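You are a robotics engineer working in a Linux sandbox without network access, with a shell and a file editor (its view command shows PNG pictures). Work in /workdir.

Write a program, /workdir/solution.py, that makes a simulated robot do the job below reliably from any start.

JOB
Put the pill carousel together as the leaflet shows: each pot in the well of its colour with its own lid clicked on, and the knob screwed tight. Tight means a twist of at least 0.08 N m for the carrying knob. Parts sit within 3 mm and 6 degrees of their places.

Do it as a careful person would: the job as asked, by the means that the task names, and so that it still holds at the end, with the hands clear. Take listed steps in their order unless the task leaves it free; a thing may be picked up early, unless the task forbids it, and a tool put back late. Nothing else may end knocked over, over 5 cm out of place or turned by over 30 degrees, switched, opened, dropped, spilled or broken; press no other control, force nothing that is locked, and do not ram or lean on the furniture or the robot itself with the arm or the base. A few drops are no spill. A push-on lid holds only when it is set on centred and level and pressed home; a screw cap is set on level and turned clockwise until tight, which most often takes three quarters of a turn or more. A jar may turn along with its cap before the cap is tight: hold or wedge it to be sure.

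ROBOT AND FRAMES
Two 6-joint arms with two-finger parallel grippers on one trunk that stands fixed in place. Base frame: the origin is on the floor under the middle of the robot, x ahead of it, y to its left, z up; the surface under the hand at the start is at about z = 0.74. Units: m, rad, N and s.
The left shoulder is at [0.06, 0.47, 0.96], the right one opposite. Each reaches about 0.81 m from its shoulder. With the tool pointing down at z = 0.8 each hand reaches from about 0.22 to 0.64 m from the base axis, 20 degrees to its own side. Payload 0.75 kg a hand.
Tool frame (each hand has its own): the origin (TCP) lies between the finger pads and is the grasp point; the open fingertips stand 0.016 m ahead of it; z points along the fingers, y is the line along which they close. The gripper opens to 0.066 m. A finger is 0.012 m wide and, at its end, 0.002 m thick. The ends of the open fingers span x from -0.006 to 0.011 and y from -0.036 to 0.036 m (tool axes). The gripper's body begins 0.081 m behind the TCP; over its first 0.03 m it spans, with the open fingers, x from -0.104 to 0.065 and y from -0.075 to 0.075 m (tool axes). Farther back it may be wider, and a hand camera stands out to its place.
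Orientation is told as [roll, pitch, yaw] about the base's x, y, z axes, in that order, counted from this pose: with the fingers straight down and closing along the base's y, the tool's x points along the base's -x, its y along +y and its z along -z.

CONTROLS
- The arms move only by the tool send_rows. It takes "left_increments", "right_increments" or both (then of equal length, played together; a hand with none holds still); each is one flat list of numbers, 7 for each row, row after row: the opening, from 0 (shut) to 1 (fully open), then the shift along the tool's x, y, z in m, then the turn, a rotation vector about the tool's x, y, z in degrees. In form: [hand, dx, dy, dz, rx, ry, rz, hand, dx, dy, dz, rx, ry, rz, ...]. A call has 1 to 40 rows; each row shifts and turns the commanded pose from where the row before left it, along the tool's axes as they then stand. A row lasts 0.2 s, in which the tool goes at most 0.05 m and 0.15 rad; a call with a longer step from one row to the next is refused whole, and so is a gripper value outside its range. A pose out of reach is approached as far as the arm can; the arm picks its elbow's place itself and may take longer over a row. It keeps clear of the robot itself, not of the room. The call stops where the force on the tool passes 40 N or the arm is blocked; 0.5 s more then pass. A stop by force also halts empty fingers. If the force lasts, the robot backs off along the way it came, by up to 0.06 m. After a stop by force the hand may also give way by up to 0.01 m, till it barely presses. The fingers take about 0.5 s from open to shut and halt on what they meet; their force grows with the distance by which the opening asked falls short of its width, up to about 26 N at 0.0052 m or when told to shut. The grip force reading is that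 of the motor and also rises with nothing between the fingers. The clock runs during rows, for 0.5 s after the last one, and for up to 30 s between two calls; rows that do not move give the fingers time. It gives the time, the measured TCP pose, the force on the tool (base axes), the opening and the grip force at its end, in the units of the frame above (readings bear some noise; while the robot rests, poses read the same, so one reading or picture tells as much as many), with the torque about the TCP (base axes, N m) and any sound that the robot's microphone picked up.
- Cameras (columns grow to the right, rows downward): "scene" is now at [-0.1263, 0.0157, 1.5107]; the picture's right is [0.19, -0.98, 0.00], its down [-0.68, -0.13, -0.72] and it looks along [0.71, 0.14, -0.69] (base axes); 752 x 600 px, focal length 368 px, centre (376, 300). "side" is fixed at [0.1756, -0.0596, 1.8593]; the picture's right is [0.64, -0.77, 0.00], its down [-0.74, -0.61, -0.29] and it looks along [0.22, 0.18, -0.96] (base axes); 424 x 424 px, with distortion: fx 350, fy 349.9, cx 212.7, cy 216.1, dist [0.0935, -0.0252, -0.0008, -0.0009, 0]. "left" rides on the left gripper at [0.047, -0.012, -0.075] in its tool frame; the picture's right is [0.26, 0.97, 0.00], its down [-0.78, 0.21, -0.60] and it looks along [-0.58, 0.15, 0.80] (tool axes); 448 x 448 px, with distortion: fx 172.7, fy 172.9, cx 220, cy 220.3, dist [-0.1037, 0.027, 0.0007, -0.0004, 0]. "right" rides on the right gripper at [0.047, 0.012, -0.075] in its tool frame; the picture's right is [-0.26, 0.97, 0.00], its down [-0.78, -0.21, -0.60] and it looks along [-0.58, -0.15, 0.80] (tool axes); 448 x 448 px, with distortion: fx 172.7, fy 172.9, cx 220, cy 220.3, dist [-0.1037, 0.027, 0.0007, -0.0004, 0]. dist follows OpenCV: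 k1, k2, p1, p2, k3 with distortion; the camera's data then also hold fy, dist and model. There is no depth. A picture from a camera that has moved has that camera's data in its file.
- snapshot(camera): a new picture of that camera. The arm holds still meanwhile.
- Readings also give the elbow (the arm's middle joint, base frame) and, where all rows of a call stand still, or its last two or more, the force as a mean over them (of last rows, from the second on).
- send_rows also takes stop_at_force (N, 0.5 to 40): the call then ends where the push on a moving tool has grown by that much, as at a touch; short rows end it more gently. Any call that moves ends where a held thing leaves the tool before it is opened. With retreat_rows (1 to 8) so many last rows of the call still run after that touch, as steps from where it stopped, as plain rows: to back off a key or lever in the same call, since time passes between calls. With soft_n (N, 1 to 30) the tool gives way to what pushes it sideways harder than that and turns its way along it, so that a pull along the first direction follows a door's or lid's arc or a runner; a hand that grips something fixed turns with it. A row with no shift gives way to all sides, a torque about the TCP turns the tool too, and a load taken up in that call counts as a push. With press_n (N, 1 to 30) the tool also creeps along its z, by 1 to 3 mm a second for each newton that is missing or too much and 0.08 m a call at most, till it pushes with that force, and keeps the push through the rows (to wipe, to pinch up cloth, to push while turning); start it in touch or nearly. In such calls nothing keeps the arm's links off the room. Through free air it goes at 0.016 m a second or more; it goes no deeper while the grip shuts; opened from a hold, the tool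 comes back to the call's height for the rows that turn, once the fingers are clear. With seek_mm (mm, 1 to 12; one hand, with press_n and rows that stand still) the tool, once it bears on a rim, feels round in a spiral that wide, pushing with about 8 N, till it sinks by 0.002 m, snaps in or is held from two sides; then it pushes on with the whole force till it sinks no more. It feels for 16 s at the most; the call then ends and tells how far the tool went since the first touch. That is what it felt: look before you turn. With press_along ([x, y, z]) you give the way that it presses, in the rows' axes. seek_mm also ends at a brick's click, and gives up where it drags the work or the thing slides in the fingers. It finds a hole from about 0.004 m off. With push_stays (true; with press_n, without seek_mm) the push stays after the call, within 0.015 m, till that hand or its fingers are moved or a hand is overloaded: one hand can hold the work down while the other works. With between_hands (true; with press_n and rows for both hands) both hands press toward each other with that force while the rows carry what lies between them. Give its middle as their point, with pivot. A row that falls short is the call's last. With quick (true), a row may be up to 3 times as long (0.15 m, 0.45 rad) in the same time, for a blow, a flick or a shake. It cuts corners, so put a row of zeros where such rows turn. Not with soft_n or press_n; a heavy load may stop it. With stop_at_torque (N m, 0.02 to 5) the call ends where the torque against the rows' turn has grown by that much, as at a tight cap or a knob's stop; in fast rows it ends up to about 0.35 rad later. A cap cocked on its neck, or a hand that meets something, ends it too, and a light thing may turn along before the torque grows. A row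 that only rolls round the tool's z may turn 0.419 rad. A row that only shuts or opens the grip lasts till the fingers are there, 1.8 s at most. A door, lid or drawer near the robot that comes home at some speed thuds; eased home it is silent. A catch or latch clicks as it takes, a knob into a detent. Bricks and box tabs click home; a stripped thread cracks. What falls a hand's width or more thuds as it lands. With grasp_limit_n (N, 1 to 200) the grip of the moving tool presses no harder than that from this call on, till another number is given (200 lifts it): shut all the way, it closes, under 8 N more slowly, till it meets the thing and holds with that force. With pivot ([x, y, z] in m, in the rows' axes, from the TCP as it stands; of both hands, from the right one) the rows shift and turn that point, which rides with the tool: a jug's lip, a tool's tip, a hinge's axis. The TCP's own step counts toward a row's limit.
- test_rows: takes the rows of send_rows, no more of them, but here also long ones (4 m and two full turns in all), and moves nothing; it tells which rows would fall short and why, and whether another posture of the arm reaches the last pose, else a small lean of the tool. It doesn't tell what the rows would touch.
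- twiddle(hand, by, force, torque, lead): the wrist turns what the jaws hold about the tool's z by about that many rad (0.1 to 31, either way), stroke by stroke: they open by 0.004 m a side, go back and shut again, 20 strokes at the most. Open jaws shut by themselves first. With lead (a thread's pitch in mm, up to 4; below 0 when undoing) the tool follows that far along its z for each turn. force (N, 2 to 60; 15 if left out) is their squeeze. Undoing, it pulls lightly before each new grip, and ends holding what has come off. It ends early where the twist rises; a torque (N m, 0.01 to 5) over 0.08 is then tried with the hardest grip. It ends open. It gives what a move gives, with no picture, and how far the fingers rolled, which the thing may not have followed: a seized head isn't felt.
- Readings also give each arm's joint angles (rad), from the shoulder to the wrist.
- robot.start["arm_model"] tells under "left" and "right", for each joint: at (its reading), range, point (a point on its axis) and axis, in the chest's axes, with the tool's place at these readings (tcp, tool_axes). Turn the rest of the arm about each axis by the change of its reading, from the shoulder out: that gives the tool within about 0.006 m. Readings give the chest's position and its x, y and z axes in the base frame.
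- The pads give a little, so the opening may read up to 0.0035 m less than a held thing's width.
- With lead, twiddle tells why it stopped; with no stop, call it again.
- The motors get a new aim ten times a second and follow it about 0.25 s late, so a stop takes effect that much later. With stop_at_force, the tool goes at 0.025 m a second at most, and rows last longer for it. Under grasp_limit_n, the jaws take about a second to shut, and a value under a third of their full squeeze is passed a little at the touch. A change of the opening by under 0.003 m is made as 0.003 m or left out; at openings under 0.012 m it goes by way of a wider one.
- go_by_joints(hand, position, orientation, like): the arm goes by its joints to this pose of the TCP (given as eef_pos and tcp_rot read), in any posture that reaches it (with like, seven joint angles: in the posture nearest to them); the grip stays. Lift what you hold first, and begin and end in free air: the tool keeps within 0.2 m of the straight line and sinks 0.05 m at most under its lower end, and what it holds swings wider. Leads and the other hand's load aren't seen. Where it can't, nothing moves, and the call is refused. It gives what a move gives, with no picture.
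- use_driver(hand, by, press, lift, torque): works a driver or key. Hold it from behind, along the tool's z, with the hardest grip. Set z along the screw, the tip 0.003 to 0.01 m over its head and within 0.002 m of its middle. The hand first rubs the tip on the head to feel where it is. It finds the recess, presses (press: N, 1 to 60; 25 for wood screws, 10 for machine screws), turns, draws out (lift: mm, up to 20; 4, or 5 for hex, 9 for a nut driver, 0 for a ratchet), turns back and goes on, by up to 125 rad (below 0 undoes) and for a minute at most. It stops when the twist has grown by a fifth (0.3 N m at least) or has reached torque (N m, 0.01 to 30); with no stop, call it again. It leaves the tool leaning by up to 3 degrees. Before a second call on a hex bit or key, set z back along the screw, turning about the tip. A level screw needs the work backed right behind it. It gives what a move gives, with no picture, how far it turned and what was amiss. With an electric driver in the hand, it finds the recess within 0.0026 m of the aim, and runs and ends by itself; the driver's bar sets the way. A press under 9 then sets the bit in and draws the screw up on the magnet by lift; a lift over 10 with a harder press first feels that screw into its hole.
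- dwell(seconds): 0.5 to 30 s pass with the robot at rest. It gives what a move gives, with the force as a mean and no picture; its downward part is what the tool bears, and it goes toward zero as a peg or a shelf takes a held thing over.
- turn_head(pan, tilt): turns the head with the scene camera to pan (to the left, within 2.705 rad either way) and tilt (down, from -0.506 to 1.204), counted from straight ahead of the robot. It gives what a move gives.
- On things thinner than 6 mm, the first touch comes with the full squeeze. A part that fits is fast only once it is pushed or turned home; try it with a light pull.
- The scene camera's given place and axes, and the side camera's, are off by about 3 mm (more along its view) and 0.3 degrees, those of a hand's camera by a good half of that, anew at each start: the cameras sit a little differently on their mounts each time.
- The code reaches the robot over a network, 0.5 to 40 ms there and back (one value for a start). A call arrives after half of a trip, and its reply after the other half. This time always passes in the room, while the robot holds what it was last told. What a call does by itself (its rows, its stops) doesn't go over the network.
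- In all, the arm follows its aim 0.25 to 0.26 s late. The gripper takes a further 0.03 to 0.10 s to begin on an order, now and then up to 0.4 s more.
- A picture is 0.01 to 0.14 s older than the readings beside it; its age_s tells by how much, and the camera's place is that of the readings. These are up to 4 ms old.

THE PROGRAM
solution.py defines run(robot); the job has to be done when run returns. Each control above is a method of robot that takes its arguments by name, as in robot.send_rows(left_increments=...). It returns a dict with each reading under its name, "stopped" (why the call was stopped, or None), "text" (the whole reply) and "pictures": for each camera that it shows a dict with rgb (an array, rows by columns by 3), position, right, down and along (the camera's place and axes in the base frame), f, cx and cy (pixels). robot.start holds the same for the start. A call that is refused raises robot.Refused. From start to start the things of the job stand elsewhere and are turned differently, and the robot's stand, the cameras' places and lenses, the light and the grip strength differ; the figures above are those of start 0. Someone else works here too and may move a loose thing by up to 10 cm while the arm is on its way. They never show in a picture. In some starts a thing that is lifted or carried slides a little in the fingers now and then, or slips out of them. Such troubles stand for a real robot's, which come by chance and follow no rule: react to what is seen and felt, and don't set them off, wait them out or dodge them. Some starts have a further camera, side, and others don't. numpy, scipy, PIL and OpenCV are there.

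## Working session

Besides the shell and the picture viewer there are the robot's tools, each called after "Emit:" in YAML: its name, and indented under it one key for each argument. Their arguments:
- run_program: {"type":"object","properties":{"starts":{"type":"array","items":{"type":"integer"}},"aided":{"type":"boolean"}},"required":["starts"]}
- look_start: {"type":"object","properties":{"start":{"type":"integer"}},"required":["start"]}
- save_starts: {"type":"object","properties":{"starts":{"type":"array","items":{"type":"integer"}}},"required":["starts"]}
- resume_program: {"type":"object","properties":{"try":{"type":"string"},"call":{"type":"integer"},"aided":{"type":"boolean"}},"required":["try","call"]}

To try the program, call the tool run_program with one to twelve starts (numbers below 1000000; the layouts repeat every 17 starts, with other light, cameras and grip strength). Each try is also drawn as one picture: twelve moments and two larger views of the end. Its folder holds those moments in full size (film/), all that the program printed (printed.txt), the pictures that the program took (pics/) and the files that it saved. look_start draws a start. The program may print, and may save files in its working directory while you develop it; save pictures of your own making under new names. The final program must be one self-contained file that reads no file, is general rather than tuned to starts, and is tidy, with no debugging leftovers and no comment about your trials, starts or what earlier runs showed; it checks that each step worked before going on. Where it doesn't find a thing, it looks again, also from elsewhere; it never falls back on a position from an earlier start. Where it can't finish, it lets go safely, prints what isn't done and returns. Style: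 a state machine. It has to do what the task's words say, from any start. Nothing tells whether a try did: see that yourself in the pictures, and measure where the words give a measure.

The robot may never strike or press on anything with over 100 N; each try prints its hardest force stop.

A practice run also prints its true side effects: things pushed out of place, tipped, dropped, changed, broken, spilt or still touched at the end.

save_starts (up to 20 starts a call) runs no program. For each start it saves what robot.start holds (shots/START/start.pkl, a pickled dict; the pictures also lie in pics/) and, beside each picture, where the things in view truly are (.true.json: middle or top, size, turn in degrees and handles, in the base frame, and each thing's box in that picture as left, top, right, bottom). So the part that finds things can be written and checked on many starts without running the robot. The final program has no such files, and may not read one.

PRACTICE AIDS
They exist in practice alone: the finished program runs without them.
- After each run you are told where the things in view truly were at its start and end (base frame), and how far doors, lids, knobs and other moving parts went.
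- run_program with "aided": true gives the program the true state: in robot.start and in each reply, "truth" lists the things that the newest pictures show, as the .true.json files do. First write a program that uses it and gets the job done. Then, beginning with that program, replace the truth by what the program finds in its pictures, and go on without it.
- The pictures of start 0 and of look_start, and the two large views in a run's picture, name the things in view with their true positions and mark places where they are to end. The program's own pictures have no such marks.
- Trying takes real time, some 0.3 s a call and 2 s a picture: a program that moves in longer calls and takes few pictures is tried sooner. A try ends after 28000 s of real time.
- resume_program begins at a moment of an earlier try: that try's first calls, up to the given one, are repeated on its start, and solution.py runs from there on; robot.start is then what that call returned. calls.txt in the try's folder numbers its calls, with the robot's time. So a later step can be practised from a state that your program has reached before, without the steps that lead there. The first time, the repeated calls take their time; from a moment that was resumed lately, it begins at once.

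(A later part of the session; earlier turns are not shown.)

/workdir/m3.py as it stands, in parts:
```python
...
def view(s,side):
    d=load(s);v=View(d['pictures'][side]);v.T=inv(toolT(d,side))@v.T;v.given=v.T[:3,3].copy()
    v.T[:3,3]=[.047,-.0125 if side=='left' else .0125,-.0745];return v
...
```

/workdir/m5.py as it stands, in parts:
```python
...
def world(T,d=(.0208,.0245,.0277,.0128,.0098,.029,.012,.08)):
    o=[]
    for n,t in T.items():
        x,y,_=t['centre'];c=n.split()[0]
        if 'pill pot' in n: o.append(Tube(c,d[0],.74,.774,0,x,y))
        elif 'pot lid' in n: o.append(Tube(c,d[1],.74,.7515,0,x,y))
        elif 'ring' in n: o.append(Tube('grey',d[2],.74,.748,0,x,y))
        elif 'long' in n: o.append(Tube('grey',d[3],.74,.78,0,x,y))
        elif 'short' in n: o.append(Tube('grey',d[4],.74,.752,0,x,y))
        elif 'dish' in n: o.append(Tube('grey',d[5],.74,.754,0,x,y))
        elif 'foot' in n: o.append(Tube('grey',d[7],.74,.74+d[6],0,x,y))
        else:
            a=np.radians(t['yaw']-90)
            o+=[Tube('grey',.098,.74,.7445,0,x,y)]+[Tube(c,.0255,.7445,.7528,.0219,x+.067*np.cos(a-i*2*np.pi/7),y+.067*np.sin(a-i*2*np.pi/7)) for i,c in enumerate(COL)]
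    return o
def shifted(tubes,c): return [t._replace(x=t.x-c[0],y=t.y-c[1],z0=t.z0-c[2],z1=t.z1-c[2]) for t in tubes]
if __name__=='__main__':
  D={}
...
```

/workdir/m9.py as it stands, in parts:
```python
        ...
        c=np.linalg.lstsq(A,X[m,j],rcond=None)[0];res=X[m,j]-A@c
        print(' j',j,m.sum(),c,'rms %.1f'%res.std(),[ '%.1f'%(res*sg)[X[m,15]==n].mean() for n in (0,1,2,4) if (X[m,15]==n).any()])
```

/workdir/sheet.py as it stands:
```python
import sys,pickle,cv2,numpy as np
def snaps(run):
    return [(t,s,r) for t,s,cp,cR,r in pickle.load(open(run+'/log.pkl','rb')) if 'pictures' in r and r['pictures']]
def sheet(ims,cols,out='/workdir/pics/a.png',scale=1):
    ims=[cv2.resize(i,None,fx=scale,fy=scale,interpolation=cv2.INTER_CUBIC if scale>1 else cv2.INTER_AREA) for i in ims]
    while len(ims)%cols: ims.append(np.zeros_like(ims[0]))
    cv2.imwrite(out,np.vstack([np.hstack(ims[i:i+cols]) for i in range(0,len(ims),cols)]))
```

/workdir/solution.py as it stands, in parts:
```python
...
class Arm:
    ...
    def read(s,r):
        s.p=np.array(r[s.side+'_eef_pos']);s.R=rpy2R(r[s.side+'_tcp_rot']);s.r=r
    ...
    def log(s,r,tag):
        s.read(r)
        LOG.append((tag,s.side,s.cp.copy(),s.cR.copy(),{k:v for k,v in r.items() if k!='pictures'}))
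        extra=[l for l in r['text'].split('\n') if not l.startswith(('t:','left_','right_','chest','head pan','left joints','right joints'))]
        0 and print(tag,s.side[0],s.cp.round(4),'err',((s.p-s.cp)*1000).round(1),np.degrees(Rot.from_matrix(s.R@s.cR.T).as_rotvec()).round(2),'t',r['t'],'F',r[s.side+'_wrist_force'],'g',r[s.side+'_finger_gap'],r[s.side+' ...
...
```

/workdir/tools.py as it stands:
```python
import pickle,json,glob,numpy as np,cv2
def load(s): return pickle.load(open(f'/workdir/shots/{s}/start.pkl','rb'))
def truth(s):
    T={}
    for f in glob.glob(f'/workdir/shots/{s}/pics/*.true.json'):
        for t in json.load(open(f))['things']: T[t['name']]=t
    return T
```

```bash
cd /workdir
cat > src/a_base.py <<'E'
import itertools
from collections import namedtuple

import cv2
import numpy as np
from scipy.optimize import least_squares
from scipy.spatial.transform import Rotation

# ---------------------------------------------------------------- geometry

UP = np.array([0.0, 0.0, 1.0])
FINGERS_DOWN = np.diag([-1.0, 1.0, -1.0])


def turn(vector):
    return Rotation.from_rotvec(vector).as_matrix()


def turn_vector(R):
    return Rotation.from_matrix(R).as_rotvec()


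def about_y(a):
    c, s = np.cos(a), np.sin(a)
    return np.array([[c, 0, s], [0, 1, 0], [-s, 0, c]])


def about_z(a):
    c, s = np.cos(a), np.sin(a)
    return np.array([[c, -s, 0], [s, c, 0], [0, 0, 1]])


def pose(R=np.eye(3), p=(0, 0, 0)):
    T = np.eye(4)
    T[:3, :3], T[:3, 3] = R, p
    return T


def inverse(T):
    return pose(T[:3, :3].T, -T[:3, :3].T @ T[:3, 3])


def apply(T, points):
    return np.asarray(points) @ T[:3, :3].T + T[:3, 3]


def shifted(T, by):
    return pose(T[:3, :3], T[:3, 3] + by)


def between(A, B, share):
    R = turn(share * turn_vector(B[:3, :3] @ A[:3, :3].T)) @ A[:3, :3]
    return pose(R, A[:3, 3] + share * (B[:3, 3] - A[:3, 3]))


def swung(T, centre, angle):
    """T turned about the upright axis through centre."""
    c = np.array([centre[0], centre[1], 0.0])
    return pose(about_z(angle), c) @ pose(p=-c) @ T


def length(v):
    return np.linalg.norm(v, axis=-1)


def bearing(v):
    return np.arctan2(v[1], v[0])


def heading(angle):
    return np.stack([np.cos(angle), np.sin(angle), np.zeros_like(angle)], -1)


def wrapped(angle):
    return (angle + np.pi) % (2 * np.pi) - np.pi


def slant(T):
    """The angle between a pose's z and the vertical."""
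    return np.arccos(np.clip(T[2, 2], -1, 1))


def aimed(yaw, lean):
    """Tool axes: fingers down, their tips leaning forward toward yaw."""
    return about_z(yaw) @ about_y(-lean) @ FINGERS_DOWN


class Setback(Exception):
    """A step did not work out; it may be tried again."""


E
cat > src/b_parts.py <<'E'
# ---------------------------------------------------------------- the kit

TABLE = 0.74
Tube = namedtuple("Tube", "paint r z0 z1 bore x y", defaults=(0.0, 0.0, 0.0))
Part = namedtuple("Part", "paint r height")

COLOURS = ("green", "yellow", "orange", "red", "pink", "purple", "blue")  # the leaflet's order, anticlockwise
WELL_STEP = 2 * np.pi / len(COLOURS)
WELL_CIRCLE, WELL_RIM, PLATE = 0.067, 0.0128, 0.0045
HUB, SPINDLE, SPINDLE_TIP, THREAD, HOLE = 0.015, 0.004, 0.131, 0.012, 0.0046

PARTS = {
    "foot": Part("steel", 0.08, 0.0117),
    "ring": Part("black", 0.0275, 0.008),
    "turntable": Part("white", 0.098, 0.028),
    "long column": Part("steel", 0.0129, 0.04),
    "dish": Part("white", 0.029, 0.014),
    "short column": Part("steel", 0.0099, 0.012),
    "knob": Part("teal", 0.0173, 0.0165),
    **{c + " pot": Part(c, 0.0208, 0.034) for c in COLOURS},
    **{c + " lid": Part(c, 0.0245, 0.0115) for c in COLOURS},
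}


def well(colour):
    """A well's middle on the turntable's plate."""
    return WELL_CIRCLE * heading(WELL_STEP * COLOURS.index(colour)) + PLATE * UP


def shape(name):
    """A part as tubes along z, standing on its origin."""
    paint, r, height = PARTS[name]
    if name == "foot":
        return [Tube(paint, r, 0, height), Tube("mirror", SPINDLE, height, SPINDLE_TIP - THREAD),
                Tube("thread", SPINDLE, SPINDLE_TIP - THREAD, SPINDLE_TIP)]
    if name == "turntable":
        rims = [Tube(c, 0.0255, PLATE, WELL_RIM, 0.0219, *well(c)[:2]) for c in COLOURS]
        return [Tube(paint, r, 0, PLATE), Tube(paint, HUB, PLATE, height), *rims]
    return [Tube(paint, r, 0, height)]


def moved(tubes, by):
    return [t._replace(x=t.x + by[0], y=t.y + by[1], z0=t.z0 + by[2], z1=t.z1 + by[2]) for t in tubes]


def placed(tubes, T):
    """Tubes set upright at the pose T."""
    spots = apply(T, [(t.x, t.y, 0) for t in tubes])
    return [t._replace(x=x, y=y, z0=t.z0 + T[2, 3], z1=t.z1 + T[2, 3]) for t, (x, y, _) in zip(tubes, spots)]


E
cat > src/c_vision.py <<'E'
# ---------------------------------------------------------------- pictures

# Colours as log(red / green), log(blue / green): hue in degrees, least and greatest saturation.
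PALETTE = {
    "wood": (-37, 0.3, 0.52), "grey": (90, 0.0, 0.1), "red": (-3, 0.85, 2.6), "orange": (-58, 0.85, 2.6),
    "yellow": (-85, 0.7, 3.0), "green": (-134, 0.6, 2.4), "teal": (181, 0.5, 2.0), "blue": (128, 0.6, 2.2),
    "purple": (58, 0.7, 2.2), "pink": (29, 0.33, 1.1),
}
WOOD = np.float32([0.33, -0.25])
GREYS = ("black", "steel", "white", "thread", "mirror")
Fit = namedtuple("Fit", "T quality information")


def sample(image, px):
    grid = np.asarray(px, np.float32).reshape(-1, px.shape[-2], 2)
    rows = [cv2.remap(image, g[..., 0], g[..., 1], cv2.INTER_LINEAR, borderMode=cv2.BORDER_REPLICATE)
            for g in np.array_split(grid, 1 + len(grid) // 30000)]
    return np.concatenate(rows).reshape(px.shape[:-1] + image.shape[2:])


class View:
    """A picture with its camera, and how much each pixel looks like each paint."""

    def __init__(self, picture, T=None):
        u, _, v = np.linalg.svd(np.column_stack([picture["right"], picture["down"], picture["along"]]))
        self.T = pose(u @ v, picture["position"]) if T is None else T
        self.focal = np.array([picture["f"], picture.get("fy", picture["f"])])
        self.centre = np.array([picture["cx"], picture["cy"]])
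        self.distortion = np.array(picture.get("dist", np.zeros(5)), float)
        self.rgb = cv2.GaussianBlur(np.asarray(picture["rgb"], np.float32), (0, 0), 0.7)
        self.size = np.array(self.rgb.shape[1::-1])
        self.hidden = np.zeros(self.rgb.shape[:2], np.uint8)
        logs = np.log(self.rgb + 8)
        self.light = logs.mean(-1)
        self.chroma = np.stack([logs[..., 0] - logs[..., 1], logs[..., 2] - logs[..., 1]], -1)
        self.cast, self.table_light, self.share = np.zeros(2, np.float32), 4.4, {}

    @property
    def eye(self):
        return self.T[:3, 3]

    def balance(self, cast=None):
        """Take colour cast and brightness from the table top, and sort the pixels by paint."""
        grid = np.array(list(itertools.product(np.arange(0.26, 0.7, 0.008), np.arange(-0.5, 0.5, 0.008), [TABLE])))
        u, v = self.pixels(grid[self.sees(grid)]).astype(int).T
        chroma, light = self.chroma[v, u], self.light[v, u]
        wood = length(chroma - WOOD) < 0.2
        if wood.sum() > 100:
            self.cast, self.table_light = np.median(chroma[wood], 0) - WOOD, np.median(light[wood])
        if cast is not None:
            self.cast = cast
        chroma, weights = self.chroma - self.cast, {}
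        for paint, (hue, least, most) in PALETTE.items():
            c, s = np.float32(heading(np.radians(hue))[:2])
            along, across = chroma[..., 0] * c + chroma[..., 1] * s, chroma[..., 1] * c - chroma[..., 0] * s
            nearest = np.clip(along, least, most)
            weights[paint] = (0.3 + ((along - nearest) / 0.12) ** 2 + (across / (0.08 + 0.1 * nearest)) ** 2) ** -2
        total = sum(weights.values())
        self.share = {paint: np.float32(w / total) for paint, w in weights.items()}
        self.share.update({paint: self.share["grey"] for paint in GREYS})
        return self

    def pixels(self, points):
        local = apply(inverse(self.T), points)
        x = np.clip(local[..., :2] / np.maximum(local[..., 2:], 1e-3), -3, 3)
        r2, xy = (x * x).sum(-1, keepdims=True), x[..., :1] * x[..., 1:]
        k1, k2, p1, p2, k3 = self.distortion
        bent = x * (1 + r2 * (k1 + r2 * (k2 + r2 * k3))) + 2 * xy * [p1, p2] + (r2 + 2 * x * x) * [p2, p1]
        return self.centre + self.focal * bent

    def rays(self, px):
        K = np.array([[self.focal[0], 0, self.centre[0]], [0, self.focal[1], self.centre[1]], [0, 0, 1]])
        x = cv2.undistortPointsIter(np.asarray(px, float).reshape(-1, 1, 2), K, self.distortion, None, None,
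                                    (3, 12, 1e-7))[:, 0]
        rays = np.c_[x, np.ones(len(x))] @ self.T[:3, :3].T
        return rays / length(rays)[:, None]

    def sees(self, points):
        px = self.pixels(points)
        ok = (px > 4).all(-1) & (px < self.size - 5).all(-1) & (apply(inverse(self.T), points)[..., 2] > 0.01)
        u, v = px[ok].astype(int).T
        ok[ok] = self.hidden[v, u] == 0
        return ok

    def shares(self, paints, px):
        out = np.zeros(px.shape[:-1], np.float32)
        for paint in set(paints):
            out[paints == paint] = sample(self.share[paint], px[paints == paint])
        return out

    def normals(self, points, tangents):
        along = self.pixels(points + 1e-4 * tangents) - self.pixels(points)
        return along[:, ::-1] * [1, -1] / (length(along)[:, None] + 1e-12)

    def gradients(self, points, normals):
        """How far each point's image moves along its normal, in pixels for each metre that it is shifted."""
        px = self.pixels(points)
        return np.stack([((self.pixels(points + d) - px) * normals).sum(1) for d in 1e-5 * np.eye(3)], 1) * 1e5


def first_hit(view, px, bodies):
    """For each pixel the number of the nearest tube that it shows, or -1."""
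    rays = view.rays(px)
    nearest, who, number = np.full(len(rays), np.inf), np.full(len(rays), -1), 0
    for T, tubes in bodies:
        eye, d = apply(inverse(T), view.eye), rays @ T[:3, :3]
        a = (d[:, :2] ** 2).sum(1) + 1e-12
        for t in tubes:
            o = eye - (t.x, t.y, 0)
            b, c, hits = d[:, :2] @ o[:2], o[:2] @ o[:2], []
            for z in (t.z0, t.z1):
                far = (z - o[2]) / (d[:, 2] + 1e-12)
                r2 = c + far * (2 * b + far * a)
                hits.append((far, (r2 < t.r ** 2) & (r2 >= t.bore ** 2)))
            for r, sign in ((t.r, -1), (t.bore, 1)):
                square = b * b - a * (c - r * r)
                far = (sign * np.sqrt(np.maximum(square, 0)) - b) / a
                z = o[2] + far * d[:, 2]
                hits.append((far, (square > 0) & (z > t.z0) & (z < t.z1)))
            for far, ok in hits:
                ok &= (far > 0) & (far < nearest)
                nearest[ok], who[ok] = far[ok], number
            number += 1
    return who


def outline(view, T, tubes, others=()):
    """Points of a body where its paint ends in the picture: places on the body, outward normals, paints."""
    eye, points, tangents, owners = apply(inverse(T), view.eye), [], [], []
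    for i, t in enumerate(tubes):
        if t.paint == "mirror":
            continue
        axis = np.array([t.x, t.y, 0])
        e = eye - axis
        scale = view.focal[0] / length(e - t.z1 * UP)
        angles = np.linspace(0, 2 * np.pi, int(np.clip(2 * t.r * scale, 20, 120)), endpoint=False)
        for r, z in itertools.product((t.r, t.bore) if t.bore else (t.r,), (t.z0, t.z1)):
            points.append(axis + r * heading(angles) + z * UP)
            tangents.append(heading(angles + np.pi / 2))
        count = int((t.z1 - t.z0) * scale / 3)
        if length(e[:2]) > t.r and count:
            heights = t.z0 + (t.z1 - t.z0) * (np.arange(count)[:, None] + 0.5) / count
            for sign in (-1, 1):
                points.append(axis + t.r * heading(bearing(e) + sign * np.arccos(t.r / length(e[:2]))) + heights * UP)
                tangents.append(np.tile(UP, (count, 1)))
        owners += [i] * (sum(map(len, points)) - len(owners))
    points, tangents, owners = np.vstack(points), np.vstack(tangents), np.array(owners)
    seen = view.sees(apply(T, points))
    points, tangents, owners = points[seen], tangents[seen], owners[seen]
    if not len(points):
        return points, points[:, :2], owners
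    px, normals = view.pixels(apply(T, points)), view.normals(apply(T, points), tangents @ T[:3, :3].T)
    bodies = [(T, tubes), *others]
    paints = np.array(["grey" if t.paint in GREYS else t.paint for _, ts in bodies for t in ts] + ["none"])
    hits = first_hit(view, np.vstack([px + k * normals for k in (-2, -0.15, 0.15, 2)]), bodies).reshape(4, -1)
    same = paints[hits] == paints[owners]
    forward = (hits[1] == owners) & same[0] & ~same[2] & ~same[3]
    backward = (hits[2] == owners) & same[3] & ~same[1] & ~same[0]
    normals[backward] *= -1
    keep = forward | backward
    return points[keep], normals[keep], paints[owners[keep]]


def peaks(steps, strength, merit):
    """Along each row the place of the peak of strength that has most merit, and that merit."""
    top = np.zeros(strength.shape, bool)
    top[:, 1:-1] = (strength[:, 1:-1] >= strength[:, :-2]) & (strength[:, 1:-1] > strength[:, 2:])
    merit = merit * top
    rows, k = np.arange(len(merit)), merit.argmax(1).clip(1, len(steps) - 2)
    a, b, c = strength[rows, k - 1], strength[rows, k], strength[rows, k + 1]
    return steps[k] + 0.25 * np.clip((a - c) / np.minimum(a - 2 * b + c, -1e-6), -1, 1), merit[rows, k]


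def find_edges(view, px, normals, paints, reach):
    steps = np.arange(-reach - 3, reach + 3.1, 0.5)
    lines = px[:, None] + steps[:, None] * normals[:, None]
    rgb, share = sample(view.rgb, lines), view.shares(paints, lines)
    contrast, steps = length(rgb[:, 7:-5] - rgb[:, 5:-7]), steps[6:-6]
    ends = np.maximum(share[:, 3:-9], share[:, 1:-11]) * (1 - np.minimum(share[:, 9:-3], share[:, 11:-1]))
    offset, merit = peaks(steps, contrast, ends * contrast / (contrast + 8) * np.exp(-0.5 * (steps / reach) ** 2))
    return px + offset[:, None] * normals, merit > 0.12


def fit(view, guess, tubes, others=(), tilt=0.01, spin=1e-4, slide=0.01, rise=0.01, search=20):
    """The pose at which a body's outline matches the picture. The four leeways say how far the guess may be off."""
    T, lost = guess.copy(), Fit(guess, 0.0, np.zeros((6, 6)))
    if search:
        points, normals, paints = outline(view, T, tubes, others)
        if len(points) < 8:
            return lost
        steps = np.arange(-search, search + 1, 2)
        shifts = np.array(list(itertools.product(steps, steps)))
        px, out = view.pixels(apply(T, points))[:, None] + shifts, 2.5 * normals[:, None]
        match = (view.shares(paints, px - out) * (1 - view.shares(paints, px + out))).mean(0)
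        best = shifts[np.argmax(match * np.exp(-0.15 * (length(shifts) / search) ** 2))]
        middle = apply(T, points).mean(0)
        before, after = view.rays(view.pixels(middle) + np.array([(0, 0), best]))
        T[:3, 3] += (after - before) * length(middle - view.eye)
    prior = np.diag(np.array([tilt, tilt, spin, slide, slide, rise]) ** -2.0)
    for reach, slack in ((8, 4), (6, 2.5), (4, 1.2), (3, 0.7), (2.5, 0.6)):
        points, normals, paints = outline(view, T, tubes, others)
        if len(points) < 8:
            return lost
        edges, found = find_edges(view, view.pixels(apply(T, points)), normals, paints, reach)
        for _ in range(4):
            world = apply(T, points)
            miss = ((edges - view.pixels(world)) * normals).sum(1)
            gradients = view.gradients(world, normals)
            J = np.c_[np.cross(world - T[:3, 3], gradients), gradients]
            weights = 4 * min(1, 60 / len(points)) * found / (1 + (miss / slack) ** 2)
            drift = np.r_[turn_vector(T[:3, :3] @ guess[:3, :3].T), T[:3, 3] - guess[:3, 3]]
            information = J.T @ (J * weights[:, None])
            step = np.linalg.solve(information + prior, J.T @ (weights * miss) - prior @ drift)
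            T = pose(turn(step[:3]) @ T[:3, :3], T[:3, 3] + step[3:])
    return Fit(T, float(np.mean(found & (abs(miss) < 1.2))), information)


E
cat > src/d_survey.py <<'E'
# ---------------------------------------------------------------- finding the parts from the head

CELL = 0.004
GRID = np.stack(np.meshgrid(np.arange(0.16, 0.86, CELL), np.arange(-0.8, 0.8, CELL), [TABLE], indexing="ij"), -1)[:, :, 0]
# Brightness against the table top, as a logarithm: usual value and spread.
BRIGHTNESS = {"foot": (0.5, 0.3), "ring": (-0.45, 0.3), "dish": (0.65, 0.35), "long column": (0.0, 0.35),
              "short column": (0.0, 0.35), "turntable": (0.85, 0.3)}


def cell_of(xy):
    index = np.round((np.asarray(xy)[..., :2] - GRID[0, 0, :2]) / CELL).astype(int)
    return tuple(np.moveaxis(np.clip(index, 0, np.array(GRID.shape[:2]) - 1), -1, 0))


def table_top(view):
    """Two masks over GRID: the table, and where its bare wood shows."""
    px = view.pixels(GRID)
    wood = (length(sample(view.chroma, px) - view.cast - WOOD) < 0.17) & view.sees(GRID)
    wood &= sample(view.light, px) < view.table_light + 0.45
    wood = cv2.morphologyEx(np.uint8(wood), cv2.MORPH_CLOSE, np.ones((3, 3), np.uint8))
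    wood = cv2.morphologyEx(wood, cv2.MORPH_OPEN, np.ones((5, 5), np.uint8))
    count, labels, stats, _ = cv2.connectedComponentsWithStats(wood)
    if count < 2:
        raise Setback("the table is not in view")
    bare = labels == 1 + stats[1:, cv2.CC_STAT_AREA].argmax()
    table = cv2.fillConvexPoly(np.zeros_like(wood), cv2.convexHull(cv2.findNonZero(np.uint8(bare))), 1)
    return table > 0, bare


def silhouette(view, spots, r, height, count=24):
    """For upright cylinders at these spots, the pixels round their outlines."""
    angles = np.linspace(0, 2 * np.pi, count, endpoint=False)
    toward = np.arctan2(*(view.eye - spots).T[1::-1])
    z = height * np.clip(0.5 - 1.5 * np.cos(angles), 0, 1)
    return view.pixels(spots[:, None] + r * heading(toward[:, None] + angles) + z[:, None] * UP)


def likeness(view, name):
    """How much each pixel looks like this part."""
    share = view.share[PARTS[name].paint]
    if name not in BRIGHTNESS:
        return share
    usual, spread = BRIGHTNESS[name]
    off = np.maximum(abs(view.light - view.table_light - usual) - spread, 0)
    share = share * np.exp(-(off / 0.2) ** 2)
    return np.float32(share + sum(view.share[c] for c in COLOURS) if name == "turntable" else share)


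def best_spot(view, name, allowed, claimed):
    """Where the picture looks most like this part standing on the table, and how much."""
    _, r, height = PARTS[name]
    height = PLATE if name == "turntable" else height
    like = likeness(view, name) * ~claimed
    spots = GRID[allowed]
    spots = spots[sample(cv2.blur(like, (5, 5)), view.pixels(spots + height / 2 * UP)[:, None])[:, 0] > 0.25]
    if not len(spots):
        return 0.0, None
    rim = sample(like, silhouette(view, spots, r - 0.004, height)).mean(1)
    core = sample(like, silhouette(view, spots, r / 2, height)).mean(1)
    around = silhouette(view, spots, r + 0.007, height)
    score = (0.75 * rim + 0.25 * core) * (1 - sample(like, around).mean(1))
    score *= np.minimum(1, 2 * sample(view.share["wood"], around).mean(1))
    return float(score.max()), spots[score.argmax()]


def turntable_angle(view, spot):
    """The bearing of the first well of a turntable that lies at spot."""
    angles = np.arange(0, 2 * np.pi, 0.04)
    rim = 0.0235 * heading(np.linspace(0, 2 * np.pi, 16, endpoint=False)) + 0.009 * UP
    score = sum(sample(view.share[c], view.pixels(spot + WELL_CIRCLE * heading(angles + i * WELL_STEP)[:, None] + rim)).mean(1)
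                for i, c in enumerate(COLOURS))
    return angles[score.argmax()]


def find_parts(view, names, allowed, known=()):
    """Poses of those named parts that the picture shows on the table; known tubes are not looked at."""
    claimed, allowed, found = np.zeros(view.hidden.shape, np.uint8), allowed.copy(), {}

    def claim(tubes):
        for t in tubes:
            px = silhouette(view, np.array([[t.x, t.y, t.z0]]), t.r + 0.002, t.z1 - t.z0)[0]
            cv2.fillConvexPoly(claimed, cv2.convexHull(np.int32(px.round())), 1)
            allowed[length(GRID[..., :2] - (t.x, t.y)) < t.r + 0.006] = False

    claim(known)
    for group in ([n for n in names if PARTS[n].r > 0.05], [n for n in names if 0.015 < PARTS[n].r <= 0.05],
                  [n for n in names if PARTS[n].r <= 0.015]):
        best = {name: best_spot(view, name, allowed, claimed > 0) for name in group}
        while best:
            name = max(best, key=lambda n: best[n][0])
            score, spot = best.pop(name)
            if score < 0.3:
                break
            T = pose(about_z(turntable_angle(view, spot) if name == "turntable" else 0), spot)
            T = fit(view, T, shape(name), tilt=1e-4, spin=0.05 if name == "turntable" else 1e-4, slide=0.003,
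                    rise=1e-5, search=0).T
            found[name] = T
            claim(placed(shape(name), T))
            for other, (_, there) in best.items():
                if there is not None and length(there - spot) < PARTS[name].r + PARTS[other].r + 0.03:
                    best[other] = best_spot(view, other, allowed, claimed > 0)
    return found


E
cat > t_survey.py <<'E'
import sys,time
for f in ('a_base','b_parts','c_vision','d_survey'): exec(open(f'src/{f}.py').read())
from tools import *
from sheet import sheet
np.set_printoptions(suppress=True,linewidth=200,precision=1)
NM={'carousel foot':'foot','glide ring':'ring','carousel turntable':'turntable','dose dish':'dish'}
def nm(n): return NM.get(n,n.replace(' pill pot',' pot').replace(' pot lid',' lid'))
def show(v,F,bare=None):
    im=np.ascontiguousarray(v.rgb[...,::-1].astype(np.uint8))
    for n,T in F.items():
        px=silhouette(v,T[None,:3,3],PARTS[n].r+.004,PARTS[n].height)[0]
        cv2.polylines(im,[np.int32(px.round())],True,(255,255,0) if 'lid' in n else (255,255,255),1)
    return im
if __name__=='__main__':
  out=[]
  for s in list(range(17))+[17,18,22,39,1000,123456]:
    t=time.time();v=View(load(s)['pictures']['scene']).balance();table,bare=table_top(v)
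    F=find_parts(v,list(PARTS),table);T={nm(k):x for k,x in truth(s).items()}
    vis={nm(x['name']) for x in json.load(open(f'shots/{s}/pics/000_scene.true.json'))['things'] if 'box' in x}
    E={n:(F[n][:2,3]-T[n]['centre'][:2])*1e3 for n in F if n in T};m=np.median(list(E.values()),0)
    bad={n:e.round() for n,e in E.items() if length(e-m)>6}
    ang=wrapped(bearing(F['turntable'][:2,0])-np.radians(T['turntable']['yaw']-90)+3*WELL_STEP) if 'turntable' in F else 9
    print(s,'%.1fs'%(time.time()-t),'bias',m,'rms %.1f'%np.sqrt(np.mean([length(e-m)**2 for n,e in E.items() if n not in bad])),'ang %.1f'%np.degrees(ang),'missing',[n+('*' if n in vis else '') for n in PARTS if n not in F],'bad',bad)
    out.append(show(v,F))
  pickle.dump(out,open('/tmp/out.pkl','wb'))
E
python3 t_survey.py
```

```text
0 0.7s bias [-0.2  6.8] rms 2.3 ang 0.5 missing ['orange lid*'] bad {'turntable': array([-0., 13.]), 'orange pot': array([-218.,  408.]), 'short column': array([ 336., -118.])}
1 0.7s bias [ 0.2 -1. ] rms 2.0 ang -0.1 missing ['orange lid*'] bad {'green pot': array([  63., -295.]), 'short column': array([ 279., -233.])}
2 0.7s bias [ 1.1 -1. ] rms 1.5 ang 0.1 missing ['yellow pot*'] bad {'purple pot': array([ 50., 114.]), 'short column': array([ 220., -988.]), 'long column': array([89., 76.])}
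3 0.7s bias [ 1.5 -2. ] rms 2.6 ang -0.5 missing [] bad {'short column': array([  79., -437.]), 'long column': array([261., 202.])}
4 0.7s bias [1.1 1.9] rms 1.9 ang 0.5 missing ['orange lid*'] bad {'ring': array([ 239., -396.]), 'short column': array([ -75., -221.]), 'long column': array([ 579., -254.])}
5 0.7s bias [14.5 -3.5] rms 4.2 ang -0.0 missing [] bad {'turntable': array([14.,  3.]), 'dish': array([13.,  3.]), 'ring': array([10.,  1.]), 'blue pot': array([ 19., -10.]), 'short column': array([11.,  5.])}
6 0.7s bias [2.4 5.2] rms 1.7 ang 0.5 missing [] bad {'short column': array([372., -61.])}
7 0.7s bias [ 8.  -1.7] rms 3.5 ang 0.6 missing [] bad {'dish': array([14.,  3.]), 'short column': array([ 346., -166.]), 'long column': array([ 404., -268.])}
8 0.8s bias [9.9 0.9] rms 3.4 ang 0.2 missing ['purple pot*'] bad {'short column': array([ 264., -210.])}
9 0.7s bias [2.  4.2] rms 1.7 ang 0.4 missing ['pink lid'] bad {'short column': array([359., -96.]), 'long column': array([ 495., -394.])}
10 0.7s bias [-0.8 -2.1] rms 3.1 ang 0.3 missing [] bad {'turntable': array([-1.,  4.]), 'dish': array([-1.,  7.]), 'long column': array([ 419., -602.])}
11 0.7s bias [1.5 0. ] rms 3.5 ang 0.0 missing ['orange lid*'] bad {'short column': array([-1.,  9.]), 'long column': array([ 367., -224.])}
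12 0.7s bias [ 8.9 -2.7] rms 1.9 ang -0.2 missing [] bad {'dish': array([13.,  1.])}
13 0.7s bias [-4.3  1.5] rms 1.8 ang -0.7 missing ['blue pot*'] bad {'short column': array([ 380., -742.])}
14 0.7s bias [9.6 3.2] rms 2.6 ang 0.3 missing ['purple lid'] bad {'foot': array([16.,  6.]), 'purple pot': array([-391.,  306.]), 'short column': array([  27., -295.]), 'long column': array([ 510., -600.])}
15 0.6s bias [5.6 3.9] rms 1.9 ang 1.0 missing [] bad {'short column': array([ 338., -863.])}
16 0.7s bias [ 9.2 -3.1] rms 2.7 ang -0.2 missing [] bad {'turntable': array([8., 4.]), 'red pot': array([11.,  3.]), 'dish': array([9., 7.]), 'ring': array([5., 1.]), 'short column': array([77., -7.]), 'long column': array([ 256., -615.])}
17 0.7s bias [8.1 2.5] rms 3.6 ang 0.6 missing ['orange pot'] bad {'turntable': array([ 9., 12.]), 'dish': array([6., 9.]), 'short column': array([352., -18.])}
18 0.7s bias [ 3.7 -2.6] rms 1.6 ang -0.3 missing [] bad {'short column': array([ 318., -267.])}
22 0.8s bias [10.2  1.3] rms 3.5 ang -0.1 missing ['red pot', 'blue pot*'] bad {'orange lid': array([-47., 101.]), 'orange pot': array([ 56., -91.]), 'short column': array([  72., -295.]), 'long column': array([ 436., -137.])}
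39 0.7s bias [6.7 4.5] rms 3.0 ang 0.1 missing ['red pot*'] bad {'dish': array([11., 11.]), 'blue pot': array([  4., -17.])}
1000 0.7s bias [-3.2  3.3] rms 1.3 ang 0.1 missing ['purple pot*'] bad {'foot': array([4., 5.]), 'short column': array([  16., -299.]), 'long column': array([ 404., -467.])}
123456 0.7s bias [1.2 1.5] rms 2.5 ang -0.3 missing [] bad {'short column': array([ 146., -322.])}
```

```bash
cd /workdir; ls; ls src runs
```

```text
ex2.py
ex3.py
exlib.py
kin.py
m1.py
m2.py
m3.py
m4.py
m5.py
m6.py
m7.py
m8.py
m9.py
pics
poses.pkl
runs
sheet.py
shots
solution.py
src
start0
t_survey.py
tools.py
runs:
002_start2
004_start9
005_start26
005_start9
006_start3
006_start9

src:
a_base.py
b_parts.py
c_vision.py
d_survey.py
vis0.py
```

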